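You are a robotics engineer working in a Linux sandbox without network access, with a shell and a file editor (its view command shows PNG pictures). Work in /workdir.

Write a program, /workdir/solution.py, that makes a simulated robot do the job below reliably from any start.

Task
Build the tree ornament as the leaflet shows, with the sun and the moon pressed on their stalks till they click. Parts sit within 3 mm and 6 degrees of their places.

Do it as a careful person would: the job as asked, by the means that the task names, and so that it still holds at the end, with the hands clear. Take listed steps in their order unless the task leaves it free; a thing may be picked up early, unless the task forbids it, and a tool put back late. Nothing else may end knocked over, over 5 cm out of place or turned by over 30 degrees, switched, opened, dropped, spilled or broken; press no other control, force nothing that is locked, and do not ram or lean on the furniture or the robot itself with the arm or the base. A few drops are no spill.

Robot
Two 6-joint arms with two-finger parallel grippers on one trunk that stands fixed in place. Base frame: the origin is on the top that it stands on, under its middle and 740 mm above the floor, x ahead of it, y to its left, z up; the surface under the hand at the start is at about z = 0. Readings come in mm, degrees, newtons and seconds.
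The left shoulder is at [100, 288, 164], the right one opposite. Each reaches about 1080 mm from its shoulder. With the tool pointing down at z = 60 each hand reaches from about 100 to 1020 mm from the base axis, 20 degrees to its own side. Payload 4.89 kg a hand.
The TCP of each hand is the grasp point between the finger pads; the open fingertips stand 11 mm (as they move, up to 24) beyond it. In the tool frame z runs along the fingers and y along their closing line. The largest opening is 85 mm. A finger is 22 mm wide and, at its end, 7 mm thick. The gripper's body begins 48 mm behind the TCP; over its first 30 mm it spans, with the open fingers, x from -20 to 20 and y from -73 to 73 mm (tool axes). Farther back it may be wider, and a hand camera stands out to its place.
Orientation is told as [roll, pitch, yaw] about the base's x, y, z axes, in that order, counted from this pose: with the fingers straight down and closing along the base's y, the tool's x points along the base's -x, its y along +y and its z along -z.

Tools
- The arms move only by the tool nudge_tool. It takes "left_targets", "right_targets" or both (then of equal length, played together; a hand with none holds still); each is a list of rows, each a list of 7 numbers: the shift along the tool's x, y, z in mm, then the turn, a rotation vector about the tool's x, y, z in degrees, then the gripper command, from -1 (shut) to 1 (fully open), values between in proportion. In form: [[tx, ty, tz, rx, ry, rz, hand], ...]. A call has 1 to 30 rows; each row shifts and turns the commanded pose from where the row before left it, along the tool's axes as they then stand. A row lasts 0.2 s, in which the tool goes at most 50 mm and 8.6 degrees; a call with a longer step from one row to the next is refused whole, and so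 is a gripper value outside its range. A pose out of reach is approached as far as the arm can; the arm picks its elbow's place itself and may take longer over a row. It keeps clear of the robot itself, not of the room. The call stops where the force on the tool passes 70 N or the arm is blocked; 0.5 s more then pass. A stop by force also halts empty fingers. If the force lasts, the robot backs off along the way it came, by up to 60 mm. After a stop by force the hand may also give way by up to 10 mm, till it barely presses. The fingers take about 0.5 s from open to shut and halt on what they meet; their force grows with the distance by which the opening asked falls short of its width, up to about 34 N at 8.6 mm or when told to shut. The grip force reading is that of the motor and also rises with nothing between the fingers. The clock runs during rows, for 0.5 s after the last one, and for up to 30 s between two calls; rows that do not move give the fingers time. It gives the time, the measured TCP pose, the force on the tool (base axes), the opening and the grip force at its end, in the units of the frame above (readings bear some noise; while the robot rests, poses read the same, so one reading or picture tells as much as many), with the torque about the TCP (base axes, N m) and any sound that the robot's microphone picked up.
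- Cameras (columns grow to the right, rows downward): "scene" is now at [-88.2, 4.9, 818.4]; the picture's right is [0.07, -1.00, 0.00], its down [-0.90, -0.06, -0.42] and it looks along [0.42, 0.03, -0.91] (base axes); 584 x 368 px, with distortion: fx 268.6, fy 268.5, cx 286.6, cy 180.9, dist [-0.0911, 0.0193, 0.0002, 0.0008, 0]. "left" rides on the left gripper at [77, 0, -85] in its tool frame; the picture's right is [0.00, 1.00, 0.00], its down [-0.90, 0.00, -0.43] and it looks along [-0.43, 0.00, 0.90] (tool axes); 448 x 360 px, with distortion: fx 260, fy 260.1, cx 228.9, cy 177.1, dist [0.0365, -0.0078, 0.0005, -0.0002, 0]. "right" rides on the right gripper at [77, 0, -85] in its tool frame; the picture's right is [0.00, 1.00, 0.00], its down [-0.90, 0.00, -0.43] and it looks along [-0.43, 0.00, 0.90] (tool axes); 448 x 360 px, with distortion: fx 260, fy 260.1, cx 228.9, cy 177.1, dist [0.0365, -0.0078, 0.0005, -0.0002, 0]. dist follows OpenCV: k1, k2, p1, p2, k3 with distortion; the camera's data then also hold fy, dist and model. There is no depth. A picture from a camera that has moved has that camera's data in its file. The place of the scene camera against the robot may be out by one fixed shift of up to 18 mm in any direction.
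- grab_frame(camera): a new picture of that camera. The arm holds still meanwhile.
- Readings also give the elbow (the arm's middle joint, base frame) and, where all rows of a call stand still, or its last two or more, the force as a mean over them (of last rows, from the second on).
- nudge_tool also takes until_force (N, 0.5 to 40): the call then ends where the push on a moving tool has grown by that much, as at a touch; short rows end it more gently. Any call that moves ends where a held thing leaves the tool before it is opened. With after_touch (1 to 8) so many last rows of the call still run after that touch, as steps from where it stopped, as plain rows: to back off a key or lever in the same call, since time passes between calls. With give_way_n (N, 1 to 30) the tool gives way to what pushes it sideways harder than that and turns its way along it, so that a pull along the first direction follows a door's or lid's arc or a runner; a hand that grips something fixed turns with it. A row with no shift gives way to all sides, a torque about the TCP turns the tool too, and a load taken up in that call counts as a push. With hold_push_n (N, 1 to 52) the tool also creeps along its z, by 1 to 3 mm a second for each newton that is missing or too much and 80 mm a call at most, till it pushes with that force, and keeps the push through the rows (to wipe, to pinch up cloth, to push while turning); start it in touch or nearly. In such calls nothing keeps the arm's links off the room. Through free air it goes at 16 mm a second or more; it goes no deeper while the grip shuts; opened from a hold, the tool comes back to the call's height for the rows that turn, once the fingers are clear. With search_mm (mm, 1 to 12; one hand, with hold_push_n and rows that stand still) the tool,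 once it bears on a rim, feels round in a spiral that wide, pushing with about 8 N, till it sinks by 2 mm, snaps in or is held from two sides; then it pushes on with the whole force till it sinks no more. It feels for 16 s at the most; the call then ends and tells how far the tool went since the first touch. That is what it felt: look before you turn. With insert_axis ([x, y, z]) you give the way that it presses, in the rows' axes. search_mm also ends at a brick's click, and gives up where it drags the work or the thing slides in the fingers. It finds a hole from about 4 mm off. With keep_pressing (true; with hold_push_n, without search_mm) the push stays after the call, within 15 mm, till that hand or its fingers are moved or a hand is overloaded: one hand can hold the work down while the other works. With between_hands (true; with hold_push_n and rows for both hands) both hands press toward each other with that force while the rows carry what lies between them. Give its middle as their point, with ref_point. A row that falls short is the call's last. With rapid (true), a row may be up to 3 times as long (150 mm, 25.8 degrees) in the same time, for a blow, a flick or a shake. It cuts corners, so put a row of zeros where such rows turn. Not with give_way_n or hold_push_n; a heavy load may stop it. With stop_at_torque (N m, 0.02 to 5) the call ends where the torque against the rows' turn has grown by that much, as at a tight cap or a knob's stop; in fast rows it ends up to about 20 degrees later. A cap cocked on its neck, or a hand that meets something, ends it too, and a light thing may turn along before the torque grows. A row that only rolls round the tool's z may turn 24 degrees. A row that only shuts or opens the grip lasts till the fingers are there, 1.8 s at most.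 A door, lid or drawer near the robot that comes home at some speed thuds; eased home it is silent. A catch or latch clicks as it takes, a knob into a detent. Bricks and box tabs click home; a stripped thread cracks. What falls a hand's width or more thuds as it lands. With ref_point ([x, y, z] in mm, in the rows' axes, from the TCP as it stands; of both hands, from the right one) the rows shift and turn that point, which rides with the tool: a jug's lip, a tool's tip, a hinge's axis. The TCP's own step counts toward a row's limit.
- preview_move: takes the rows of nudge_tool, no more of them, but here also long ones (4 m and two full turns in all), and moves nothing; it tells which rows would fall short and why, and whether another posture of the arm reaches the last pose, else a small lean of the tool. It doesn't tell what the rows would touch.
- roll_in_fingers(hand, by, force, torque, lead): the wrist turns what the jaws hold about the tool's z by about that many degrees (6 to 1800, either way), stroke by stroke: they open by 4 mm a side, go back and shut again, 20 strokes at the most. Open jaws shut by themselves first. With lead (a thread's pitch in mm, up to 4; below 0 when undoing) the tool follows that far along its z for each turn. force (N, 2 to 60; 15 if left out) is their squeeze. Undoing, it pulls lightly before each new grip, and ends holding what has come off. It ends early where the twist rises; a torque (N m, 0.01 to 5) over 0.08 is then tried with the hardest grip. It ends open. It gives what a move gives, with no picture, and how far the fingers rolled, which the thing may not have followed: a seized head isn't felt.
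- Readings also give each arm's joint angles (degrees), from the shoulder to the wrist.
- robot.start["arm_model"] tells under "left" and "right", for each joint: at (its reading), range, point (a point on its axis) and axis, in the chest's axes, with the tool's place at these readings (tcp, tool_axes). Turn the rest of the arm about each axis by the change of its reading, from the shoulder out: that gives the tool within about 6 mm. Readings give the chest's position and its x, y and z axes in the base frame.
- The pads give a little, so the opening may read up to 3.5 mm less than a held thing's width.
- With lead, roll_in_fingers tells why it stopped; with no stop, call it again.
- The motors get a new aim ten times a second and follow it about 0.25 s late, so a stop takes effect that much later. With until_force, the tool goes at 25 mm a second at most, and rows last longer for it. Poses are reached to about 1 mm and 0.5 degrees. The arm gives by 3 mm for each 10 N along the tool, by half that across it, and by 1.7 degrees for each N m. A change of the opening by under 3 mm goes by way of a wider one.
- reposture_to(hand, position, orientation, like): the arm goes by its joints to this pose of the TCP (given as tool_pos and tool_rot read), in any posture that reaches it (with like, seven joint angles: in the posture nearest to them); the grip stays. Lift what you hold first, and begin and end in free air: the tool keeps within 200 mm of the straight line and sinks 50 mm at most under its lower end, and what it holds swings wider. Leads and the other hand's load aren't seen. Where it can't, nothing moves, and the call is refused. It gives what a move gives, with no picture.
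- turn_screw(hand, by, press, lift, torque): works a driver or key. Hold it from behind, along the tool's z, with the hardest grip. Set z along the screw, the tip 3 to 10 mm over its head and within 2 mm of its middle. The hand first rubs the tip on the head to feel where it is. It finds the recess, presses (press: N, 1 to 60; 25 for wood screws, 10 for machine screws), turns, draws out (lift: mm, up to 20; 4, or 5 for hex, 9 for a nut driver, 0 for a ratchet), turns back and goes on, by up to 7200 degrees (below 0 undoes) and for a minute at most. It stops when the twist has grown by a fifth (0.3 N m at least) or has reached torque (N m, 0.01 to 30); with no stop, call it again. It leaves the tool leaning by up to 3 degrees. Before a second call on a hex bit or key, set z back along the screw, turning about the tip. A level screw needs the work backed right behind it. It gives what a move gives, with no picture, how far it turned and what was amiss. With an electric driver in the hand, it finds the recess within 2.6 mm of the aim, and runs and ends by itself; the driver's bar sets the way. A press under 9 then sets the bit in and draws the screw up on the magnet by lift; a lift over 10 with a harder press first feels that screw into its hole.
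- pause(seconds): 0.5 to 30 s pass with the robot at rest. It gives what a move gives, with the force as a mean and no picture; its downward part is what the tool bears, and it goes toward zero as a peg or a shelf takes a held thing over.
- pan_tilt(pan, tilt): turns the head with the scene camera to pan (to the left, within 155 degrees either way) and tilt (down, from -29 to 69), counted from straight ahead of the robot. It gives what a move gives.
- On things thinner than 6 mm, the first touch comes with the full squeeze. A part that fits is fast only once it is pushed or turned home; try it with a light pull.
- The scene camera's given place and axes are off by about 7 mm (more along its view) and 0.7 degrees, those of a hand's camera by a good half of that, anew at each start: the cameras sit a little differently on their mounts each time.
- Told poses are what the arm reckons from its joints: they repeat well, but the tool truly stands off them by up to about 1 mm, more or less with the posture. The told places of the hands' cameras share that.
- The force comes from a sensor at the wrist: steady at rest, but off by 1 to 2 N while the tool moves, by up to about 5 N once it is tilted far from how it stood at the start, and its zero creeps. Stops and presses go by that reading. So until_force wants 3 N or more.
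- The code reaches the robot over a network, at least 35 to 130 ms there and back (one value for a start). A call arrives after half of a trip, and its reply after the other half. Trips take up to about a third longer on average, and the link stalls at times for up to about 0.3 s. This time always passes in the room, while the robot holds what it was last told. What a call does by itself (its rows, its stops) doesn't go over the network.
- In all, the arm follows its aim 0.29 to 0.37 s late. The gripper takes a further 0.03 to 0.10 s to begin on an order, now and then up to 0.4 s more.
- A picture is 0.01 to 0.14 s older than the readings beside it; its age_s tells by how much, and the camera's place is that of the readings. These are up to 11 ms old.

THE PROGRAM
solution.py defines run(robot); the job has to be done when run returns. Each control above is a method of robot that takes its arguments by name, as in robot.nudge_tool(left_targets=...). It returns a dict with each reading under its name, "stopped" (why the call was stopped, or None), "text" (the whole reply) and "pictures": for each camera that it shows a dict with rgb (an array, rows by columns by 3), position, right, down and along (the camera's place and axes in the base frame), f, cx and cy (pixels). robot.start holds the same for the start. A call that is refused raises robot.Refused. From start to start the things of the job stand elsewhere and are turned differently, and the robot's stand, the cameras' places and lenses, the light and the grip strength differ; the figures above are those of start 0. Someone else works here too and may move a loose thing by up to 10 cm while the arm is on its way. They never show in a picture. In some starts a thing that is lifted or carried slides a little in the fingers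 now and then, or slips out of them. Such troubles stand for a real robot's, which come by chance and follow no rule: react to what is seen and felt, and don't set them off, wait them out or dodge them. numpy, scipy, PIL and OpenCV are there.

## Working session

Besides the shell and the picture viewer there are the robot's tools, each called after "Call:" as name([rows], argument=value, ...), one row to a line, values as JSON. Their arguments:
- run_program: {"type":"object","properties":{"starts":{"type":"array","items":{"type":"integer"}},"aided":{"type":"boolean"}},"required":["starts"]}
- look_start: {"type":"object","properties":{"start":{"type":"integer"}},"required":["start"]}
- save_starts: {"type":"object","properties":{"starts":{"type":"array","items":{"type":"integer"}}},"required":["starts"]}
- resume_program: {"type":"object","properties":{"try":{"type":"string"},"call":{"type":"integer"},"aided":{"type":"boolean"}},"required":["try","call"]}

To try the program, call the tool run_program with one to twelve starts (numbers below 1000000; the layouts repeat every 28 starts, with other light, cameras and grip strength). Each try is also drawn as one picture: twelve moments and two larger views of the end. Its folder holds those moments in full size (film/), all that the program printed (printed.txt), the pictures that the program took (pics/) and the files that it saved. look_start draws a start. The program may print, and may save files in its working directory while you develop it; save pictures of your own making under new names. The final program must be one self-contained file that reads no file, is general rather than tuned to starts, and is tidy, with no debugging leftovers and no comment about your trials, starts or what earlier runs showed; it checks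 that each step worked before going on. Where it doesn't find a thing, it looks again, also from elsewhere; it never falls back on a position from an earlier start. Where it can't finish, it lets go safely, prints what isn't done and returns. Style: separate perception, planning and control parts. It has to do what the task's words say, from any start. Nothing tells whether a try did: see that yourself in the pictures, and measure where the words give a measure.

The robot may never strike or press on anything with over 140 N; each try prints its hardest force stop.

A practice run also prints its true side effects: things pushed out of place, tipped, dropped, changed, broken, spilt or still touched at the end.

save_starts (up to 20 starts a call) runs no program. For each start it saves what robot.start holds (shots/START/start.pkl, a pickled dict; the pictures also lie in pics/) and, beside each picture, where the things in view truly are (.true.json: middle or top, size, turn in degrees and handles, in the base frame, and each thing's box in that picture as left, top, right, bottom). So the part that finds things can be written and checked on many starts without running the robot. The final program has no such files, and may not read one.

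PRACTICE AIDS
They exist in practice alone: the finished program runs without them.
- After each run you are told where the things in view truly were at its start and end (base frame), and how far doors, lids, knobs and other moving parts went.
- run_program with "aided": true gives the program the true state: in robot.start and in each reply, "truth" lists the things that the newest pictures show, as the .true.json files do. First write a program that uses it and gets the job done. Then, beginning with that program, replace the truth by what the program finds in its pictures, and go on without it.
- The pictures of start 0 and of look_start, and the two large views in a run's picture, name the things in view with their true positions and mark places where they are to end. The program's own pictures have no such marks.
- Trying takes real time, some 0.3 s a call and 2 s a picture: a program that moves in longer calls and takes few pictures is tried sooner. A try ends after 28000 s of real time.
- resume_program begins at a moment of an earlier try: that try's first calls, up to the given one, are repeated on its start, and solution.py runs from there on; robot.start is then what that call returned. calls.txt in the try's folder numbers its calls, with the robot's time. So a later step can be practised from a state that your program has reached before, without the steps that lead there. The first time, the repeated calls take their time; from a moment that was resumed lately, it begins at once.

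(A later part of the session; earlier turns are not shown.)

Call:
run_program(starts=[132,133,134,135,136,137,138,139,140,141,142,143])

```text
start 132: the program ran to its end; ended at 781 s after 369 calls; force stops 0; side effects: none; picture: runs/031_start132/film.png
truly, at the start (base frame, mm): tall wooden tree half middle [335.0, 230.0, 66.0], turned -90.0 degrees; green resin tree half middle [335.0, -190.0, 72.0], turned -90.0 degrees; short wooden tree half middle [145.0, 230.0, 53.0], turned -90.0 degrees; teal resin tree half middle [145.0, -190.0, 54.0], turned -90.0 degrees; tall wooden tree half middle [240.0, 230.0, 66.0], turned -90.0 degrees; green resin tree half middle [240.0, -190.0, 72.0], turned -90.0 degrees; long walnut stalk middle [195.0, -275.0, 86.0], turned -90.0 degrees; short walnut stalk middle [195.0, 315.0, 66.0], turned -90.0 degrees; orange sun ball middle [72.0, 175.0, 18.0], turned 90.0 degrees; white moon ball middle [197.0, 277.0, 27.0], turned 166.0 degrees; ornament leaflet middle [509.0, 20.0, 133.0], turned -86.0 degrees; red t-shirt middle [518.0, 427.0, 31.0], its own corners (two of the hem, then the upper outer ends) [[595.0, 434.0, 1.0], [523.0, 424.0, 1.0], [467.0, 528.0, 1.0], [572.0, 352.0, 1.0]], the middle of its top edge [433.0, 451.0, 5.0], 20% lying open; blue ornament base middle [237.0, 20.0, 28.0], turned -90.0 degrees; ornament parts board middle [235.0, 20.0, 15.0], turned -90.0 degrees
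truly, at the end (base frame, mm): tall wooden tree half middle [217.0, 115.0, 77.0], turned -90.0 degrees; green resin tree half middle [217.0, -75.0, 98.0], turned 180.0 degrees; short wooden tree half middle [209.0, 20.0, 64.0], turned -90.0 degrees; teal resin tree half middle [209.0, 20.0, 80.0], turned 0.0 degrees; tall wooden tree half middle [217.0, -75.0, 77.0], turned -90.0 degrees; green resin tree half middle [217.0, 115.0, 98.0], turned 0.0 degrees; long walnut stalk middle [277.0, 68.0, 97.0], turned -33.0 degrees; short walnut stalk middle [278.0, -28.0, 77.0], turned -148.0 degrees; orange sun ball middle [277.0, 68.0, 178.0], turned -129.0 degrees; white moon ball middle [278.0, -28.0, 133.0], turned 136.0 degrees; red t-shirt middle [518.0, 427.0, 31.0], its own corners (two of the hem, then the upper outer ends) [[595.0, 434.0, 1.0], [523.0, 424.0, 1.0], [467.0, 528.0, 1.0], [572.0, 352.0, 1.0]], the middle of its top edge [433.0, 451.0, 5.0], 20% lying open
Trying again: the sun did not click.
Trying again: the right resin half slipped out of the fingers.
The ornament is built.

start 133: the program ran to its end; ended at 646 s after 322 calls; force stops 0; side effects: none; picture: runs/031_start133/film.png
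truly, at the start (base frame, mm): tall wooden tree half middle [335.0, 180.0, 66.0], turned -90.0 degrees; green resin tree half middle [335.0, -240.0, 72.0], turned -90.0 degrees; short wooden tree half middle [145.0, 180.0, 53.0], turned -90.0 degrees; teal resin tree half middle [145.0, -240.0, 54.0], turned -90.0 degrees; tall wooden tree half middle [240.0, 180.0, 66.0], turned -90.0 degrees; green resin tree half middle [240.0, -240.0, 72.0], turned -90.0 degrees; long walnut stalk middle [195.0, -325.0, 86.0], turned -90.0 degrees; short walnut stalk middle [195.0, 265.0, 66.0], turned -90.0 degrees; orange sun ball middle [22.0, -237.0, 17.0], turned 52.0 degrees; white moon ball middle [67.0, 188.0, 13.0], turned -140.0 degrees; ornament leaflet middle [501.0, -38.0, 133.0], turned -88.0 degrees; red t-shirt middle [518.0, 377.0, 31.0], its own corners (two of the hem, then the upper outer ends) [[595.0, 384.0, 1.0], [523.0, 374.0, 1.0], [467.0, 478.0, 1.0], [572.0, 302.0, 1.0]], the middle of its top edge [433.0, 401.0, 5.0], 20% lying open; blue ornament base middle [237.0, -30.0, 28.0], turned -90.0 degrees; ornament parts board middle [235.0, -30.0, 15.0], turned -90.0 degrees
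truly, at the end (base frame, mm): tall wooden tree half middle [217.0, 65.0, 77.0], turned -90.0 degrees; green resin tree half middle [218.0, -125.0, 98.0], turned 0.0 degrees; short wooden tree half middle [209.0, -30.0, 64.0], turned -90.0 degrees; teal resin tree half middle [209.0, -30.0, 80.0], turned 0.0 degrees; tall wooden tree half middle [218.0, -125.0, 77.0], turned -90.0 degrees; green resin tree half middle [217.0, 65.0, 98.0], turned 0.0 degrees; long walnut stalk middle [277.0, 18.0, 97.0], turned -31.0 degrees; short walnut stalk middle [277.0, -78.0, 77.0], turned -120.0 degrees; orange sun ball middle [277.0, 18.0, 178.0], turned 5.0 degrees; white moon ball middle [277.0, -78.0, 133.0], turned -139.0 degrees; red t-shirt middle [518.0, 377.0, 31.0], its own corners (two of the hem, then the upper outer ends) [[595.0, 384.0, 1.0], [523.0, 374.0, 1.0], [467.0, 478.0, 1.0], [572.0, 302.0, 1.0]], the middle of its top edge [433.0, 401.0, 5.0], 20% lying open; ornament leaflet middle [501.0, -38.0, 133.0], turned -88.0 degrees
Trying again: the sun has to be taken another way.
The ornament is built.

start 134: the program ran to its end; ended at 801 s after 432 calls; force stops 0; side effects: none; picture: runs/031_start134/film.png
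truly, at the start (base frame, mm): tall wooden tree half middle [335.0, 180.0, 66.0], turned -90.0 degrees; green resin tree half middle [335.0, -240.0, 72.0], turned -90.0 degrees; short wooden tree half middle [145.0, 180.0, 53.0], turned -90.0 degrees; teal resin tree half middle [145.0, -240.0, 54.0], turned -90.0 degrees; tall wooden tree half middle [240.0, 180.0, 66.0], turned -90.0 degrees; green resin tree half middle [240.0, -240.0, 72.0], turned -90.0 degrees; long walnut stalk middle [195.0, -325.0, 86.0], turned -90.0 degrees; short walnut stalk middle [195.0, 265.0, 66.0], turned -90.0 degrees; orange sun ball middle [359.0, 70.0, 31.0], turned -49.0 degrees; white moon ball middle [122.0, 246.0, 27.0], turned 13.0 degrees; ornament leaflet middle [530.0, -34.0, 133.0], turned -91.0 degrees; red t-shirt middle [518.0, 377.0, 31.0], its own corners (two of the hem, then the upper outer ends) [[595.0, 384.0, 1.0], [523.0, 374.0, 1.0], [467.0, 478.0, 1.0], [572.0, 302.0, 1.0]], the middle of its top edge [433.0, 401.0, 5.0], 20% lying open; blue ornament base middle [237.0, -30.0, 28.0], turned -90.0 degrees; ornament parts board middle [235.0, -30.0, 15.0], turned -90.0 degrees
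truly, at the end (base frame, mm): tall wooden tree half middle [217.0, 65.0, 77.0], turned -90.0 degrees; green resin tree half middle [217.0, -125.0, 98.0], turned 0.0 degrees; short wooden tree half middle [209.0, -30.0, 64.0], turned -90.0 degrees; teal resin tree half middle [210.0, -30.0, 80.0], turned 0.0 degrees; tall wooden tree half middle [216.0, -125.0, 77.0], turned -90.0 degrees; green resin tree half middle [217.0, 65.0, 98.0], turned 0.0 degrees; long walnut stalk middle [278.0, 18.0, 97.0], turned -31.0 degrees; short walnut stalk middle [277.0, -78.0, 77.0], turned -120.0 degrees; orange sun ball middle [278.0, 18.0, 178.0], turned -64.0 degrees; white moon ball middle [277.0, -78.0, 133.0], turned -2.0 degrees; red t-shirt middle [518.0, 377.0, 31.0], its own corners (two of the hem, then the upper outer ends) [[595.0, 384.0, 1.0], [523.0, 374.0, 1.0], [467.0, 478.0, 1.0], [572.0, 302.0, 1.0]], the middle of its top edge [433.0, 401.0, 5.0], 20% lying open; ornament leaflet middle [530.0, -34.0, 133.0], turned -91.0 degrees
The ornament is built.

start 135: the program ran to its end; ended at 824 s after 427 calls; force stops 0; side effects: none; picture: runs/031_start135/film.png
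truly, at the start (base frame, mm): tall wooden tree half middle [385.0, 230.0, 66.0], turned -90.0 degrees; green resin tree half middle [385.0, -190.0, 72.0], turned -90.0 degrees; short wooden tree half middle [195.0, 230.0, 53.0], turned -90.0 degrees; teal resin tree half middle [195.0, -190.0, 54.0], turned -90.0 degrees; tall wooden tree half middle [290.0, 230.0, 66.0], turned -90.0 degrees; green resin tree half middle [290.0, -190.0, 72.0], turned -90.0 degrees; long walnut stalk middle [245.0, -275.0, 86.0], turned -90.0 degrees; short walnut stalk middle [245.0, 315.0, 66.0], turned -90.0 degrees; orange sun ball middle [56.0, 228.0, 17.0], turned -114.0 degrees; white moon ball middle [202.0, -348.0, 13.0], turned -124.0 degrees; ornament leaflet middle [554.0, 50.0, 133.0], turned -92.0 degrees; red t-shirt middle [568.0, 427.0, 31.0], its own corners (two of the hem, then the upper outer ends) [[645.0, 434.0, 1.0], [573.0, 424.0, 1.0], [517.0, 528.0, 1.0], [622.0, 352.0, 1.0]], the middle of its top edge [483.0, 451.0, 5.0], 20% lying open; blue ornament base middle [287.0, 20.0, 28.0], turned -90.0 degrees; ornament parts board middle [285.0, 20.0, 15.0], turned -90.0 degrees
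truly, at the end (base frame, mm): tall wooden tree half middle [267.0, 115.0, 77.0], turned -90.0 degrees; green resin tree half middle [267.0, -75.0, 98.0], turned 0.0 degrees; short wooden tree half middle [260.0, 20.0, 64.0], turned -90.0 degrees; teal resin tree half middle [260.0, 21.0, 80.0], turned 0.0 degrees; tall wooden tree half middle [267.0, -75.0, 77.0], turned -90.0 degrees; green resin tree half middle [267.0, 115.0, 98.0], turned 0.0 degrees; long walnut stalk middle [327.0, 68.0, 97.0], turned -61.0 degrees; short walnut stalk middle [327.0, -28.0, 77.0], turned -150.0 degrees; orange sun ball middle [327.0, 68.0, 178.0], turned 120.0 degrees; white moon ball middle [327.0, -28.0, 133.0], turned 126.0 degrees; red t-shirt middle [568.0, 427.0, 31.0], its own corners (two of the hem, then the upper outer ends) [[645.0, 434.0, 1.0], [573.0, 424.0, 1.0], [517.0, 528.0, 1.0], [622.0, 352.0, 1.0]], the middle of its top edge [483.0, 451.0, 5.0], 20% lying open; ornament leaflet middle [554.0, 50.0, 133.0], turned -92.0 degrees
Trying again: the moon has to be taken another way.
Trying again: the moon has to be taken another way.
Trying again: there is no clear way for the arm.
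Trying again: the sun has to be taken another way.
Trying again: the sun has to be taken another way.
Trying again: the sun has to be taken another way.
The ornament is built.

start 136: the program ran to its end; ended at 549 s after 287 calls; force stops 0; side effects: none; picture: runs/031_start136/film.png
truly, at the start (base frame, mm): tall wooden tree half middle [435.0, 180.0, 66.0], turned -90.0 degrees; green resin tree half middle [435.0, -240.0, 72.0], turned -90.0 degrees; short wooden tree half middle [245.0, 180.0, 53.0], turned -90.0 degrees; teal resin tree half middle [245.0, -240.0, 54.0], turned -90.0 degrees; tall wooden tree half middle [340.0, 180.0, 66.0], turned -90.0 degrees; green resin tree half middle [340.0, -240.0, 72.0], turned -90.0 degrees; long walnut stalk middle [295.0, -325.0, 86.0], turned -90.0 degrees; short walnut stalk middle [295.0, 265.0, 66.0], turned -90.0 degrees; orange sun ball middle [152.0, -223.0, 17.0], turned 23.0 degrees; white moon ball middle [246.0, -350.0, 27.0], turned -87.0 degrees; ornament leaflet middle [619.0, -20.0, 133.0], turned -94.0 degrees; red t-shirt middle [618.0, 377.0, 31.0], its own corners (two of the hem, then the upper outer ends) [[695.0, 384.0, 1.0], [623.0, 374.0, 1.0], [567.0, 478.0, 1.0], [672.0, 302.0, 1.0]], the middle of its top edge [533.0, 401.0, 5.0], 20% lying open; blue ornament base middle [337.0, -30.0, 28.0], turned -90.0 degrees; ornament parts board middle [335.0, -30.0, 15.0], turned -90.0 degrees
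truly, at the end (base frame, mm): tall wooden tree half middle [318.0, 65.0, 77.0], turned -90.0 degrees; green resin tree half middle [316.0, -125.0, 98.0], turned 0.0 degrees; short wooden tree half middle [309.0, -30.0, 64.0], turned -90.0 degrees; teal resin tree half middle [309.0, -30.0, 80.0], turned 0.0 degrees; tall wooden tree half middle [317.0, -125.0, 77.0], turned -90.0 degrees; green resin tree half middle [318.0, 65.0, 98.0], turned 0.0 degrees; long walnut stalk middle [377.0, 18.0, 97.0], turned -33.0 degrees; short walnut stalk middle [377.0, -78.0, 77.0], turned -120.0 degrees; orange sun ball middle [377.0, 18.0, 178.0], turned 38.0 degrees; white moon ball middle [377.0, -78.0, 133.0], turned -44.0 degrees; red t-shirt middle [618.0, 377.0, 31.0], its own corners (two of the hem, then the upper outer ends) [[695.0, 384.0, 1.0], [623.0, 374.0, 1.0], [567.0, 478.0, 1.0], [672.0, 302.0, 1.0]], the middle of its top edge [533.0, 401.0, 5.0], 20% lying open
The ornament is built.

start 137: the program ran to its end; ended at 598 s after 307 calls; force stops 0; side effects: none; picture: runs/031_start137/film.png
truly, at the start (base frame, mm): tall wooden tree half middle [335.0, 180.0, 66.0], turned -90.0 degrees; green resin tree half middle [335.0, -240.0, 72.0], turned -90.0 degrees; short wooden tree half middle [145.0, 180.0, 53.0], turned -90.0 degrees; teal resin tree half middle [145.0, -240.0, 54.0], turned -90.0 degrees; tall wooden tree half middle [240.0, 180.0, 66.0], turned -90.0 degrees; green resin tree half middle [240.0, -240.0, 72.0], turned -90.0 degrees; long walnut stalk middle [195.0, -325.0, 86.0], turned -90.0 degrees; short walnut stalk middle [195.0, 265.0, 66.0], turned -90.0 degrees; orange sun ball middle [46.0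, 108.0, 17.0], turned -43.0 degrees; white moon ball middle [236.0, -376.0, 13.0], turned -86.0 degrees; ornament leaflet middle [514.0, -16.0, 133.0], turned -89.0 degrees; red t-shirt middle [517.0, 377.0, 31.0], its own corners (two of the hem, then the upper outer ends) [[595.0, 384.0, 1.0], [523.0, 374.0, 1.0], [466.0, 478.0, 1.0], [571.0, 302.0, 1.0]], the middle of its top edge [433.0, 401.0, 5.0], 20% lying open; blue ornament base middle [237.0, -30.0, 28.0], turned -90.0 degrees; ornament parts board middle [235.0, -30.0, 15.0], turned -90.0 degrees
truly, at the end (base frame, mm): tall wooden tree half middle [217.0, 65.0, 77.0], turned -90.0 degrees; green resin tree half middle [217.0, -124.0, 98.0], turned 0.0 degrees; short wooden tree half middle [209.0, -30.0, 64.0], turned -90.0 degrees; teal resin tree half middle [209.0, -30.0, 80.0], turned 0.0 degrees; tall wooden tree half middle [217.0, -124.0, 77.0], turned -90.0 degrees; green resin tree half middle [217.0, 65.0, 98.0], turned 0.0 degrees; long walnut stalk middle [277.0, 18.0, 97.0], turned -30.0 degrees; short walnut stalk middle [278.0, -78.0, 77.0], turned -120.0 degrees; orange sun ball middle [277.0, 18.0, 178.0], turned -27.0 degrees; white moon ball middle [278.0, -78.0, 133.0], turned -71.0 degrees; red t-shirt middle [517.0, 377.0, 31.0], its own corners (two of the hem, then the upper outer ends) [[595.0, 384.0, 1.0], [523.0, 374.0, 1.0], [466.0, 478.0, 1.0], [571.0, 302.0, 1.0]], the middle of its top edge [433.0, 401.0, 5.0], 20% lying open
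Trying again: the long stalk does not sit right.
The ornament is built.

start 138: the program ran to its end; ended at 670 s after 327 calls; force stops 0; side effects: none; picture: runs/031_start138/film.png
truly, at the start (base frame, mm): tall wooden tree half middle [335.0, 230.0, 66.0], turned -90.0 degrees; green resin tree half middle [335.0, -190.0, 72.0], turned -90.0 degrees; short wooden tree half middle [145.0, 230.0, 53.0], turned -90.0 degrees; teal resin tree half middle [145.0, -190.0, 54.0], turned -90.0 degrees; tall wooden tree half middle [240.0, 230.0, 66.0], turned -90.0 degrees; green resin tree half middle [240.0, -190.0, 72.0], turned -90.0 degrees; long walnut stalk middle [195.0, -275.0, 86.0], turned -90.0 degrees; short walnut stalk middle [195.0, 315.0, 66.0], turned -90.0 degrees; orange sun ball middle [93.0, -141.0, 31.0], turned 65.0 degrees; white moon ball middle [62.0, 197.0, 13.0], turned -91.0 degrees; red t-shirt middle [518.0, 427.0, 31.0], its own corners (two of the hem, then the upper outer ends) [[595.0, 434.0, 1.0], [523.0, 424.0, 1.0], [467.0, 528.0, 1.0], [572.0, 352.0, 1.0]], the middle of its top edge [433.0, 451.0, 5.0], 20% lying open; ornament leaflet middle [502.0, 18.0, 133.0], turned -88.0 degrees; blue ornament base middle [237.0, 20.0, 28.0], turned -90.0 degrees
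truly, at the end (base frame, mm): tall wooden tree half middle [217.0, 115.0, 77.0], turned -90.0 degrees; green resin tree half middle [335.0, -190.0, 72.0], turned -90.0 degrees; short wooden tree half middle [209.0, 20.0, 64.0], turned -90.0 degrees; teal resin tree half middle [185.0, -55.0, 43.0], turned 1.0 degrees; tall wooden tree half middle [217.0, -75.0, 77.0], turned -91.0 degrees; green resin tree half middle [240.0, -190.0, 72.0], turned -90.0 degrees; long walnut stalk middle [277.0, 68.0, 97.0], turned 87.0 degrees; short walnut stalk middle [277.0, -28.0, 77.0], turned -149.0 degrees; orange sun ball middle [277.0, 68.0, 178.0], turned 64.0 degrees; white moon ball middle [277.0, -28.0, 133.0], turned -91.0 degrees; red t-shirt middle [518.0, 427.0, 31.0], its own corners (two of the hem, then the upper outer ends) [[595.0, 434.0, 1.0], [523.0, 424.0, 1.0], [467.0, 528.0, 1.0], [572.0, 352.0, 1.0]], the middle of its top edge [433.0, 451.0, 5.0], 20% lying open
Trying again: the long stalk did not go into its seat.
Trying again: the teal resin half slipped out of the fingers.
Trying again: no hand can get at the teal resin half.
Trying again: no hand can get at the teal resin half.
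Trying again: no hand can get at the teal resin half.
Trying again: no hand can get at the teal resin half.
Trying again: no hand can get at the teal resin half.
Trying again: no hand can get at the teal resin half.
Trying again: no hand can get at the teal resin half.
Trying again: no hand can get at the teal resin half.
Trying again: no hand can get at the teal resin half.
Trying again: no hand can get at the teal resin half.
Trying again: no hand can get at the teal resin half.
Giving up: the teal resin half could not be seated.
Not done: teal resin half, left resin half, right resin half.

start 139: the program ran to its end; ended at 556 s after 289 calls; force stops 0; side effects: none; picture: runs/031_start139/film.png
truly, at the start (base frame, mm): tall wooden tree half middle [385.0, 180.0, 66.0], turned -90.0 degrees; green resin tree half middle [385.0, -240.0, 72.0], turned -90.0 degrees; short wooden tree half middle [195.0, 180.0, 53.0], turned -90.0 degrees; teal resin tree half middle [195.0, -240.0, 54.0], turned -90.0 degrees; tall wooden tree half middle [290.0, 180.0, 66.0], turned -90.0 degrees; green resin tree half middle [290.0, -240.0, 72.0], turned -90.0 degrees; long walnut stalk middle [245.0, -325.0, 86.0], turned -90.0 degrees; short walnut stalk middle [245.0, 265.0, 66.0], turned -90.0 degrees; orange sun ball middle [199.0, 251.0, 31.0], turned 84.0 degrees; white moon ball middle [111.0, 221.0, 13.0], turned -106.0 degrees; ornament leaflet middle [568.0, -59.0, 133.0], turned -91.0 degrees; red t-shirt middle [568.0, 377.0, 31.0], its own corners (two of the hem, then the upper outer ends) [[645.0, 384.0, 1.0], [573.0, 374.0, 1.0], [517.0, 478.0, 1.0], [622.0, 302.0, 1.0]], the middle of its top edge [483.0, 401.0, 5.0], 20%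 lying open; blue ornament base middle [287.0, -30.0, 28.0], turned -90.0 degrees; ornament parts board middle [285.0, -30.0, 15.0], turned -90.0 degrees
truly, at the end (base frame, mm): tall wooden tree half middle [268.0, 65.0, 77.0], turned -90.0 degrees; green resin tree half middle [268.0, -125.0, 98.0], turned 0.0 degrees; short wooden tree half middle [259.0, -30.0, 64.0], turned -90.0 degrees; teal resin tree half middle [259.0, -29.0, 80.0], turned 0.0 degrees; tall wooden tree half middle [268.0, -125.0, 77.0], turned -90.0 degrees; green resin tree half middle [268.0, 65.0, 98.0], turned 0.0 degrees; long walnut stalk middle [327.0, 18.0, 97.0], turned -30.0 degrees; short walnut stalk middle [327.0, -78.0, 77.0], turned -121.0 degrees; orange sun ball middle [327.0, 18.0, 178.0], turned 69.0 degrees; white moon ball middle [327.0, -78.0, 133.0], turned -107.0 degrees; red t-shirt middle [568.0, 377.0, 31.0], its own corners (two of the hem, then the upper outer ends) [[645.0, 384.0, 1.0], [573.0, 374.0, 1.0], [517.0, 478.0, 1.0], [622.0, 302.0, 1.0]], the middle of its top edge [483.0, 401.0, 5.0], 20% lying open; ornament leaflet middle [568.0, -59.0, 133.0], turned -91.0 degrees
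The ornament is built.

start 140: the program ran to its end; ended at 565 s after 303 calls; force stops 0; side effects: none; picture: runs/031_start140/film.png
truly, at the start (base frame, mm): tall wooden tree half middle [335.0, 230.0, 66.0], turned -90.0 degrees; green resin tree half middle [335.0, -190.0, 72.0], turned -90.0 degrees; short wooden tree half middle [145.0, 230.0, 53.0], turned -90.0 degrees; teal resin tree half middle [145.0, -190.0, 54.0], turned -90.0 degrees; tall wooden tree half middle [240.0, 230.0, 66.0], turned -90.0 degrees; green resin tree half middle [240.0, -190.0, 72.0], turned -90.0 degrees; long walnut stalk middle [195.0, -275.0, 86.0], turned -90.0 degrees; short walnut stalk middle [195.0, 315.0, 66.0], turned -90.0 degrees; orange sun ball middle [343.0, 69.0, 31.0], turned 43.0 degrees; white moon ball middle [7.0, 129.0, 13.0], turned 49.0 degrees; ornament leaflet middle [498.0, 51.0, 133.0], turned -90.0 degrees; red t-shirt middle [517.0, 427.0, 31.0], its own corners (two of the hem, then the upper outer ends) [[595.0, 434.0, 1.0], [523.0, 424.0, 1.0], [466.0, 528.0, 1.0], [571.0, 352.0, 1.0]], the middle of its top edge [433.0, 451.0, 5.0], 20% lying open; blue ornament base middle [237.0, 20.0, 28.0], turned -90.0 degrees; ornament parts board middle [235.0, 20.0, 15.0], turned -90.0 degrees
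truly, at the end (base frame, mm): tall wooden tree half middle [217.0, 115.0, 77.0], turned -90.0 degrees; green resin tree half middle [217.0, -75.0, 98.0], turned 0.0 degrees; short wooden tree half middle [209.0, 20.0, 64.0], turned -90.0 degrees; teal resin tree half middle [209.0, 20.0, 80.0], turned 0.0 degrees; tall wooden tree half middle [217.0, -75.0, 77.0], turned -90.0 degrees; green resin tree half middle [217.0, 115.0, 98.0], turned 0.0 degrees; long walnut stalk middle [277.0, 68.0, 97.0], turned -30.0 degrees; short walnut stalk middle [277.0, -28.0, 77.0], turned -149.0 degrees; orange sun ball middle [277.0, 68.0, 178.0], turned 43.0 degrees; white moon ball middle [277.0, -28.0, 133.0], turned 79.0 degrees; red t-shirt middle [517.0, 427.0, 31.0], its own corners (two of the hem, then the upper outer ends) [[595.0, 434.0, 1.0], [523.0, 424.0, 1.0], [466.0, 528.0, 1.0], [571.0, 352.0, 1.0]], the middle of its top edge [433.0, 451.0, 5.0], 20% lying open; ornament leaflet middle [498.0, 51.0, 133.0], turned -90.0 degrees
The ornament is built.

start 141: the program ran to its end; ended at 691 s after 321 calls; force stops 0; side effects: none; picture: runs/031_start141/film.png
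truly, at the start (base frame, mm): tall wooden tree half middle [385.0, 230.0, 66.0], turned -90.0 degrees; green resin tree half middle [385.0, -190.0, 72.0], turned -90.0 degrees; short wooden tree half middle [195.0, 230.0, 53.0], turned -90.0 degrees; teal resin tree half middle [195.0, -190.0, 54.0], turned -90.0 degrees; tall wooden tree half middle [290.0, 230.0, 66.0], turned -90.0 degrees; green resin tree half middle [290.0, -190.0, 72.0], turned -90.0 degrees; long walnut stalk middle [245.0, -275.0, 86.0], turned -90.0 degrees; short walnut stalk middle [245.0, 315.0, 66.0], turned -90.0 degrees; orange sun ball middle [414.0, 145.0, 31.0], turned 101.0 degrees; white moon ball middle [323.0, 207.0, 27.0], turned -167.0 degrees; ornament leaflet middle [566.0, 47.0, 133.0], turned -89.0 degrees; red t-shirt middle [568.0, 427.0, 31.0], its own corners (two of the hem, then the upper outer ends) [[645.0, 434.0, 1.0], [573.0, 424.0, 1.0], [517.0, 528.0, 1.0], [622.0, 352.0, 1.0]], the middle of its top edge [483.0, 451.0, 5.0], 20% lying open; blue ornament base middle [287.0, 20.0, 28.0], turned -90.0 degrees; ornament parts board middle [285.0, 20.0, 15.0], turned -90.0 degrees
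truly, at the end (base frame, mm): tall wooden tree half middle [267.0, 115.0, 77.0], turned 90.0 degrees; green resin tree half middle [267.0, -74.0, 98.0], turned 0.0 degrees; short wooden tree half middle [260.0, 20.0, 64.0], turned -90.0 degrees; teal resin tree half middle [260.0, 20.0, 80.0], turned 0.0 degrees; tall wooden tree half middle [267.0, -74.0, 77.0], turned 90.0 degrees; green resin tree half middle [267.0, 115.0, 98.0], turned 0.0 degrees; long walnut stalk middle [327.0, 68.0, 97.0], turned -59.0 degrees; short walnut stalk middle [327.0, -28.0, 77.0], turned -145.0 degrees; orange sun ball middle [327.0, 68.0, 178.0], turned 85.0 degrees; white moon ball middle [327.0, -28.0, 133.0], turned 163.0 degrees; red t-shirt middle [568.0, 427.0, 31.0], its own corners (two of the hem, then the upper outer ends) [[645.0, 434.0, 1.0], [573.0, 424.0, 1.0], [517.0, 528.0, 1.0], [622.0, 352.0, 1.0]], the middle of its top edge [483.0, 451.0, 5.0], 20% lying open; ornament leaflet middle [566.0, 47.0, 133.0], turned -89.0 degrees
Trying again: the right wooden half did not go into its seat.
Trying again: the left wooden half did not go into its seat.
The ornament is built.

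start 142: the program ran to its end; ended at 593 s after 300 calls; force stops 0; side effects: none; picture: runs/031_start142/film.png
truly, at the start (base frame, mm): tall wooden tree half middle [435.0, 180.0, 66.0], turned -90.0 degrees; green resin tree half middle [435.0, -240.0, 72.0], turned -90.0 degrees; short wooden tree half middle [245.0, 180.0, 53.0], turned -90.0 degrees; teal resin tree half middle [245.0, -240.0, 54.0], turned -90.0 degrees; tall wooden tree half middle [340.0, 180.0, 66.0], turned -90.0 degrees; green resin tree half middle [340.0, -240.0, 72.0], turned -90.0 degrees; long walnut stalk middle [295.0, -325.0, 86.0], turned -90.0 degrees; short walnut stalk middle [295.0, 265.0, 66.0], turned -90.0 degrees; orange sun ball middle [101.0, 170.0, 18.0], turned -105.0 degrees; white moon ball middle [448.0, -62.0, 27.0], turned -81.0 degrees; red t-shirt middle [618.0, 377.0, 31.0], its own corners (two of the hem, then the upper outer ends) [[695.0, 384.0, 1.0], [623.0, 374.0, 1.0], [567.0, 478.0, 1.0], [672.0, 302.0, 1.0]], the middle of its top edge [533.0, 401.0, 5.0], 20% lying open; ornament leaflet middle [623.0, -29.0, 133.0], turned -89.0 degrees; blue ornament base middle [337.0, -30.0, 28.0], turned -90.0 degrees; ornament parts board middle [335.0, -30.0, 15.0], turned -90.0 degrees
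truly, at the end (base frame, mm): tall wooden tree half middle [318.0, 65.0, 77.0], turned -90.0 degrees; green resin tree half middle [318.0, -125.0, 98.0], turned 0.0 degrees; short wooden tree half middle [309.0, -30.0, 64.0], turned -90.0 degrees; teal resin tree half middle [309.0, -30.0, 80.0], turned 0.0 degrees; tall wooden tree half middle [318.0, -125.0, 77.0], turned -90.0 degrees; green resin tree half middle [318.0, 66.0, 98.0], turned 0.0 degrees; long walnut stalk middle [377.0, 18.0, 97.0], turned -30.0 degrees; short walnut stalk middle [377.0, -78.0, 77.0], turned -120.0 degrees; orange sun ball middle [377.0, 18.0, 178.0], turned 63.0 degrees; white moon ball middle [377.0, -78.0, 133.0], turned -81.0 degrees; red t-shirt middle [618.0, 377.0, 31.0], its own corners (two of the hem, then the upper outer ends) [[695.0, 384.0, 1.0], [623.0, 374.0, 1.0], [567.0, 478.0, 1.0], [672.0, 302.0, 1.0]], the middle of its top edge [533.0, 401.0, 5.0], 20% lying open
Trying again: the right arm cannot reach.
The ornament is built.

start 143: the program ran to its end; ended at 656 s after 307 calls; force stops 0; side effects: none; picture: runs/031_start143/film.png
truly, at the start (base frame, mm): tall wooden tree half middle [335.0, 230.0, 66.0], turned -90.0 degrees; green resin tree half middle [335.0, -190.0, 72.0], turned -90.0 degrees; short wooden tree half middle [145.0, 230.0, 53.0], turned -90.0 degrees; teal resin tree half middle [145.0, -190.0, 54.0], turned -90.0 degrees; tall wooden tree half middle [240.0, 230.0, 66.0], turned -90.0 degrees; green resin tree half middle [240.0, -190.0, 72.0], turned -90.0 degrees; long walnut stalk middle [195.0, -275.0, 86.0], turned -90.0 degrees; orange sun ball middle [105.0, -34.0, 31.0], turned 98.0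 degrees; white moon ball middle [179.0, -225.0, 27.0], turned -21.0 degrees; red t-shirt middle [518.0, 427.0, 31.0], its own corners (two of the hem, then the upper outer ends) [[595.0, 434.0, 1.0], [523.0, 424.0, 1.0], [467.0, 528.0, 1.0], [572.0, 352.0, 1.0]], the middle of its top edge [433.0, 451.0, 5.0], 20% lying open; ornament leaflet middle [530.0, 27.0, 133.0], turned -91.0 degrees
truly, at the end (base frame, mm): tall wooden tree half middle [217.0, 115.0, 77.0], turned -90.0 degrees; green resin tree half middle [218.0, -75.0, 98.0], turned 0.0 degrees; short wooden tree half middle [209.0, 20.0, 64.0], turned -90.0 degrees; teal resin tree half middle [209.0, 20.0, 80.0], turned 0.0 degrees; tall wooden tree half middle [218.0, -75.0, 77.0], turned -90.0 degrees; green resin tree half middle [216.0, 115.0, 98.0], turned 0.0 degrees; long walnut stalk middle [277.0, 68.0, 97.0], turned 88.0 degrees; short walnut stalk middle [277.0, -28.0, 77.0], turned -149.0 degrees; orange sun ball middle [277.0, 68.0, 178.0], turned 82.0 degrees; white moon ball middle [277.0, -28.0, 133.0], turned -7.0 degrees; red t-shirt middle [518.0, 427.0, 31.0], its own corners (two of the hem, then the upper outer ends) [[595.0, 434.0, 1.0], [523.0, 424.0, 1.0], [467.0, 528.0, 1.0], [572.0, 352.0, 1.0]], the middle of its top edge [433.0, 451.0, 5.0], 20% lying open
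Trying again: the long stalk did not go into its seat.
The ornament is built.
```

Call:
run_program(starts=[144,145,146,147])

```text
start 144: the program ran to its end; ended at 569 s after 291 calls; force stops 0; side effects: none; picture: runs/032_start144/film.png
truly, at the start (base frame, mm): tall wooden tree half middle [335.0, 230.0, 66.0], turned -90.0 degrees; green resin tree half middle [335.0, -190.0, 72.0], turned -90.0 degrees; short wooden tree half middle [145.0, 230.0, 53.0], turned -90.0 degrees; teal resin tree half middle [145.0, -190.0, 54.0], turned -90.0 degrees; tall wooden tree half middle [240.0, 230.0, 66.0], turned -90.0 degrees; green resin tree half middle [240.0, -190.0, 72.0], turned -90.0 degrees; long walnut stalk middle [195.0, -275.0, 86.0], turned -90.0 degrees; orange sun ball middle [34.0, 136.0, 17.0], turned -107.0 degrees; white moon ball middle [296.0, -269.0, 27.0], turned 3.0 degrees; ornament leaflet middle [516.0, 29.0, 133.0], turned -90.0 degrees; red t-shirt middle [518.0, 427.0, 31.0], its own corners (two of the hem, then the upper outer ends) [[595.0, 434.0, 1.0], [523.0, 424.0, 1.0], [467.0, 528.0, 1.0], [572.0, 352.0, 1.0]], the middle of its top edge [433.0, 451.0, 5.0], 20% lying open; blue ornament base middle [237.0, 20.0, 28.0], turned -90.0 degrees; ornament parts board middle [235.0, 20.0, 15.0], turned -90.0 degrees
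truly, at the end (base frame, mm): tall wooden tree half middle [217.0, 115.0, 77.0], turned -90.0 degrees; green resin tree half middle [216.0, -74.0, 98.0], turned 0.0 degrees; short wooden tree half middle [209.0, 20.0, 64.0], turned -90.0 degrees; teal resin tree half middle [209.0, 20.0, 80.0], turned 0.0 degrees; tall wooden tree half middle [216.0, -75.0, 77.0], turned -90.0 degrees; green resin tree half middle [216.0, 116.0, 98.0], turned 0.0 degrees; long walnut stalk middle [276.0, 68.0, 97.0], turned -33.0 degrees; short walnut stalk middle [276.0, -28.0, 77.0], turned -150.0 degrees; orange sun ball middle [276.0, 68.0, 178.0], turned -77.0 degrees; white moon ball middle [276.0, -28.0, 133.0], turned 48.0 degrees; red t-shirt middle [518.0, 427.0, 31.0], its own corners (two of the hem, then the upper outer ends) [[595.0, 434.0, 1.0], [523.0, 424.0, 1.0], [467.0, 528.0, 1.0], [572.0, 352.0, 1.0]], the middle of its top edge [433.0, 451.0, 5.0], 20% lying open; ornament leaflet middle [516.0, 29.0, 133.0], turned -90.0 degrees
The ornament is built.

start 145: the program ran to its end; ended at 1053 s after 516 calls; force stops 0; side effects: none; picture: runs/032_start145/film.png
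truly, at the start (base frame, mm): tall wooden tree half middle [335.0, 230.0, 66.0], turned -90.0 degrees; green resin tree half middle [335.0, -190.0, 72.0], turned -90.0 degrees; short wooden tree half middle [145.0, 230.0, 53.0], turned -90.0 degrees; teal resin tree half middle [145.0, -190.0, 54.0], turned -90.0 degrees; tall wooden tree half middle [240.0, 230.0, 66.0], turned -90.0 degrees; green resin tree half middle [240.0, -190.0, 72.0], turned -90.0 degrees; long walnut stalk middle [195.0, -275.0, 86.0], turned -90.0 degrees; short walnut stalk middle [195.0, 315.0, 66.0], turned -90.0 degrees; orange sun ball middle [92.0, -167.0, 31.0], turned -38.0 degrees; white moon ball middle [107.0, 257.0, 27.0], turned 53.0 degrees; ornament leaflet middle [514.0, 50.0, 133.0], turned -85.0 degrees; red t-shirt middle [518.0, 427.0, 31.0], its own corners (two of the hem, then the upper outer ends) [[595.0, 434.0, 1.0], [523.0, 424.0, 1.0], [467.0, 528.0, 1.0], [572.0, 352.0, 1.0]], the middle of its top edge [433.0, 451.0, 5.0], 20% lying open; blue ornament base middle [237.0, 20.0, 28.0], turned -90.0 degrees; ornament parts board middle [235.0, 20.0, 15.0], turned -90.0 degrees
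truly, at the end (base frame, mm): tall wooden tree half middle [217.0, 115.0, 77.0], turned -90.0 degrees; green resin tree half middle [216.0, -75.0, 98.0], turned 0.0 degrees; short wooden tree half middle [210.0, 20.0, 64.0], turned -90.0 degrees; teal resin tree half middle [210.0, 21.0, 80.0], turned 0.0 degrees; tall wooden tree half middle [216.0, -75.0, 77.0], turned 90.0 degrees; green resin tree half middle [217.0, 115.0, 98.0], turned -180.0 degrees; long walnut stalk middle [277.0, 68.0, 97.0], turned 57.0 degrees; short walnut stalk middle [277.0, -28.0, 77.0], turned -150.0 degrees; orange sun ball middle [277.0, 68.0, 178.0], turned -38.0 degrees; white moon ball middle [277.0, -28.0, 133.0], turned 21.0 degrees; red t-shirt middle [518.0, 427.0, 31.0], its own corners (two of the hem, then the upper outer ends) [[595.0, 434.0, 1.0], [523.0, 424.0, 1.0], [467.0, 528.0, 1.0], [572.0, 352.0, 1.0]], the middle of its top edge [433.0, 451.0, 5.0], 20% lying open; ornament leaflet middle [514.0, 50.0, 133.0], turned -85.0 degrees
Trying again: the long stalk did not go into its seat.
Trying again: the right wooden half did not go into its seat.
Trying again: the left resin half slipped out of the fingers.
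Trying again: the left hand cannot take over the left resin half.
The ornament is built.

start 146: the program ran to its end; ended at 550 s after 291 calls; force stops 0; side effects: none; picture: runs/032_start146/film.png
truly, at the start (base frame, mm): tall wooden tree half middle [385.0, 180.0, 66.0], turned -90.0 degrees; green resin tree half middle [385.0, -240.0, 72.0], turned -90.0 degrees; short wooden tree half middle [195.0, 180.0, 53.0], turned -90.0 degrees; teal resin tree half middle [195.0, -240.0, 54.0], turned -90.0 degrees; tall wooden tree half middle [290.0, 180.0, 66.0], turned -90.0 degrees; green resin tree half middle [290.0, -240.0, 72.0], turned -90.0 degrees; long walnut stalk middle [245.0, -325.0, 86.0], turned -90.0 degrees; short walnut stalk middle [245.0, 265.0, 66.0], turned -90.0 degrees; orange sun ball middle [83.0, 77.0, 17.0], turned 95.0 degrees; white moon ball middle [404.0, 87.0, 27.0], turned 18.0 degrees; ornament leaflet middle [554.0, -65.0, 133.0], turned -87.0 degrees; red t-shirt middle [568.0, 377.0, 31.0], its own corners (two of the hem, then the upper outer ends) [[645.0, 384.0, 1.0], [573.0, 374.0, 1.0], [517.0, 478.0, 1.0], [622.0, 302.0, 1.0]], the middle of its top edge [483.0, 401.0, 5.0], 20% lying open; blue ornament base middle [287.0, -30.0, 28.0], turned -90.0 degrees; ornament parts board middle [285.0, -30.0, 15.0], turned -90.0 degrees
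truly, at the end (base frame, mm): tall wooden tree half middle [266.0, 65.0, 77.0], turned -90.0 degrees; green resin tree half middle [266.0, -125.0, 98.0], turned 0.0 degrees; short wooden tree half middle [260.0, -30.0, 64.0], turned -90.0 degrees; teal resin tree half middle [260.0, -30.0, 80.0], turned 0.0 degrees; tall wooden tree half middle [266.0, -125.0, 77.0], turned -90.0 degrees; green resin tree half middle [266.0, 65.0, 98.0], turned 0.0 degrees; long walnut stalk middle [327.0, 18.0, 97.0], turned -32.0 degrees; short walnut stalk middle [327.0, -78.0, 77.0], turned -119.0 degrees; orange sun ball middle [327.0, 18.0, 178.0], turned 112.0 degrees; white moon ball middle [327.0, -78.0, 133.0], turned -11.0 degrees; red t-shirt middle [568.0, 377.0, 31.0], its own corners (two of the hem, then the upper outer ends) [[645.0, 384.0, 1.0], [573.0, 374.0, 1.0], [517.0, 478.0, 1.0], [622.0, 302.0, 1.0]], the middle of its top edge [483.0, 401.0, 5.0], 20% lying open; ornament leaflet middle [554.0, -65.0, 133.0], turned -87.0 degrees
The ornament is built.

start 147: the program ran to its end; ended at 959 s after 474 calls; force stops 0; side effects: none; picture: runs/032_start147/film.png
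truly, at the start (base frame, mm): tall wooden tree half middle [385.0, 130.0, 66.0], turned -90.0 degrees; green resin tree half middle [385.0, -290.0, 72.0], turned -90.0 degrees; short wooden tree half middle [195.0, 130.0, 53.0], turned -90.0 degrees; teal resin tree half middle [195.0, -290.0, 54.0], turned -90.0 degrees; tall wooden tree half middle [290.0, 130.0, 66.0], turned -90.0 degrees; green resin tree half middle [290.0, -290.0, 72.0], turned -90.0 degrees; long walnut stalk middle [245.0, -375.0, 86.0], turned -90.0 degrees; short walnut stalk middle [245.0, 215.0, 66.0], turned -90.0 degrees; orange sun ball middle [358.0, 222.0, 31.0], turned -69.0 degrees; white moon ball middle [340.0, -456.0, 13.0], turned -134.0 degrees; ornament leaflet middle [552.0, -77.0, 133.0], turned -89.0 degrees; red t-shirt middle [568.0, 327.0, 31.0], its own corners (two of the hem, then the upper outer ends) [[645.0, 334.0, 1.0], [573.0, 324.0, 1.0], [517.0, 428.0, 1.0], [622.0, 252.0, 1.0]], the middle of its top edge [483.0, 351.0, 5.0], 20% lying open; blue ornament base middle [287.0, -80.0, 28.0], turned -90.0 degrees; ornament parts board middle [285.0, -80.0, 15.0], turned -90.0 degrees
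truly, at the end (base frame, mm): tall wooden tree half middle [266.0, 15.0, 77.0], turned -90.0 degrees; green resin tree half middle [267.0, -175.0, 98.0], turned 0.0 degrees; short wooden tree half middle [260.0, -80.0, 64.0], turned -90.0 degrees; teal resin tree half middle [260.0, -80.0, 80.0], turned 0.0 degrees; tall wooden tree half middle [267.0, -175.0, 77.0], turned -90.0 degrees; green resin tree half middle [266.0, 15.0, 98.0], turned 0.0 degrees; long walnut stalk middle [327.0, -32.0, 97.0], turned -30.0 degrees; short walnut stalk middle [327.0, -128.0, 77.0], turned -120.0 degrees; orange sun ball middle [327.0, -32.0, 178.0], turned -100.0 degrees; white moon ball middle [327.0, -128.0, 133.0], turned 50.0 degrees; red t-shirt middle [568.0, 327.0, 31.0], its own corners (two of the hem, then the upper outer ends) [[645.0, 334.0, 1.0], [573.0, 324.0, 1.0], [517.0, 428.0, 1.0], [622.0, 252.0, 1.0]], the middle of its top edge [483.0, 351.0, 5.0], 20% lying open; ornament leaflet middle [552.0, -77.0, 133.0], turned -89.0 degrees
Trying again: the moon has to be taken another way.
Trying again: the moon has to be taken another way.
Trying again: the moon has to be taken another way.
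Trying again: the moon has to be taken another way.
Trying again: the moon has to be taken another way.
Trying again: the moon has to be taken another way.
Trying again: the moon has to be taken another way.
Trying again: the moon has to be taken another way.
The ornament is built.
```

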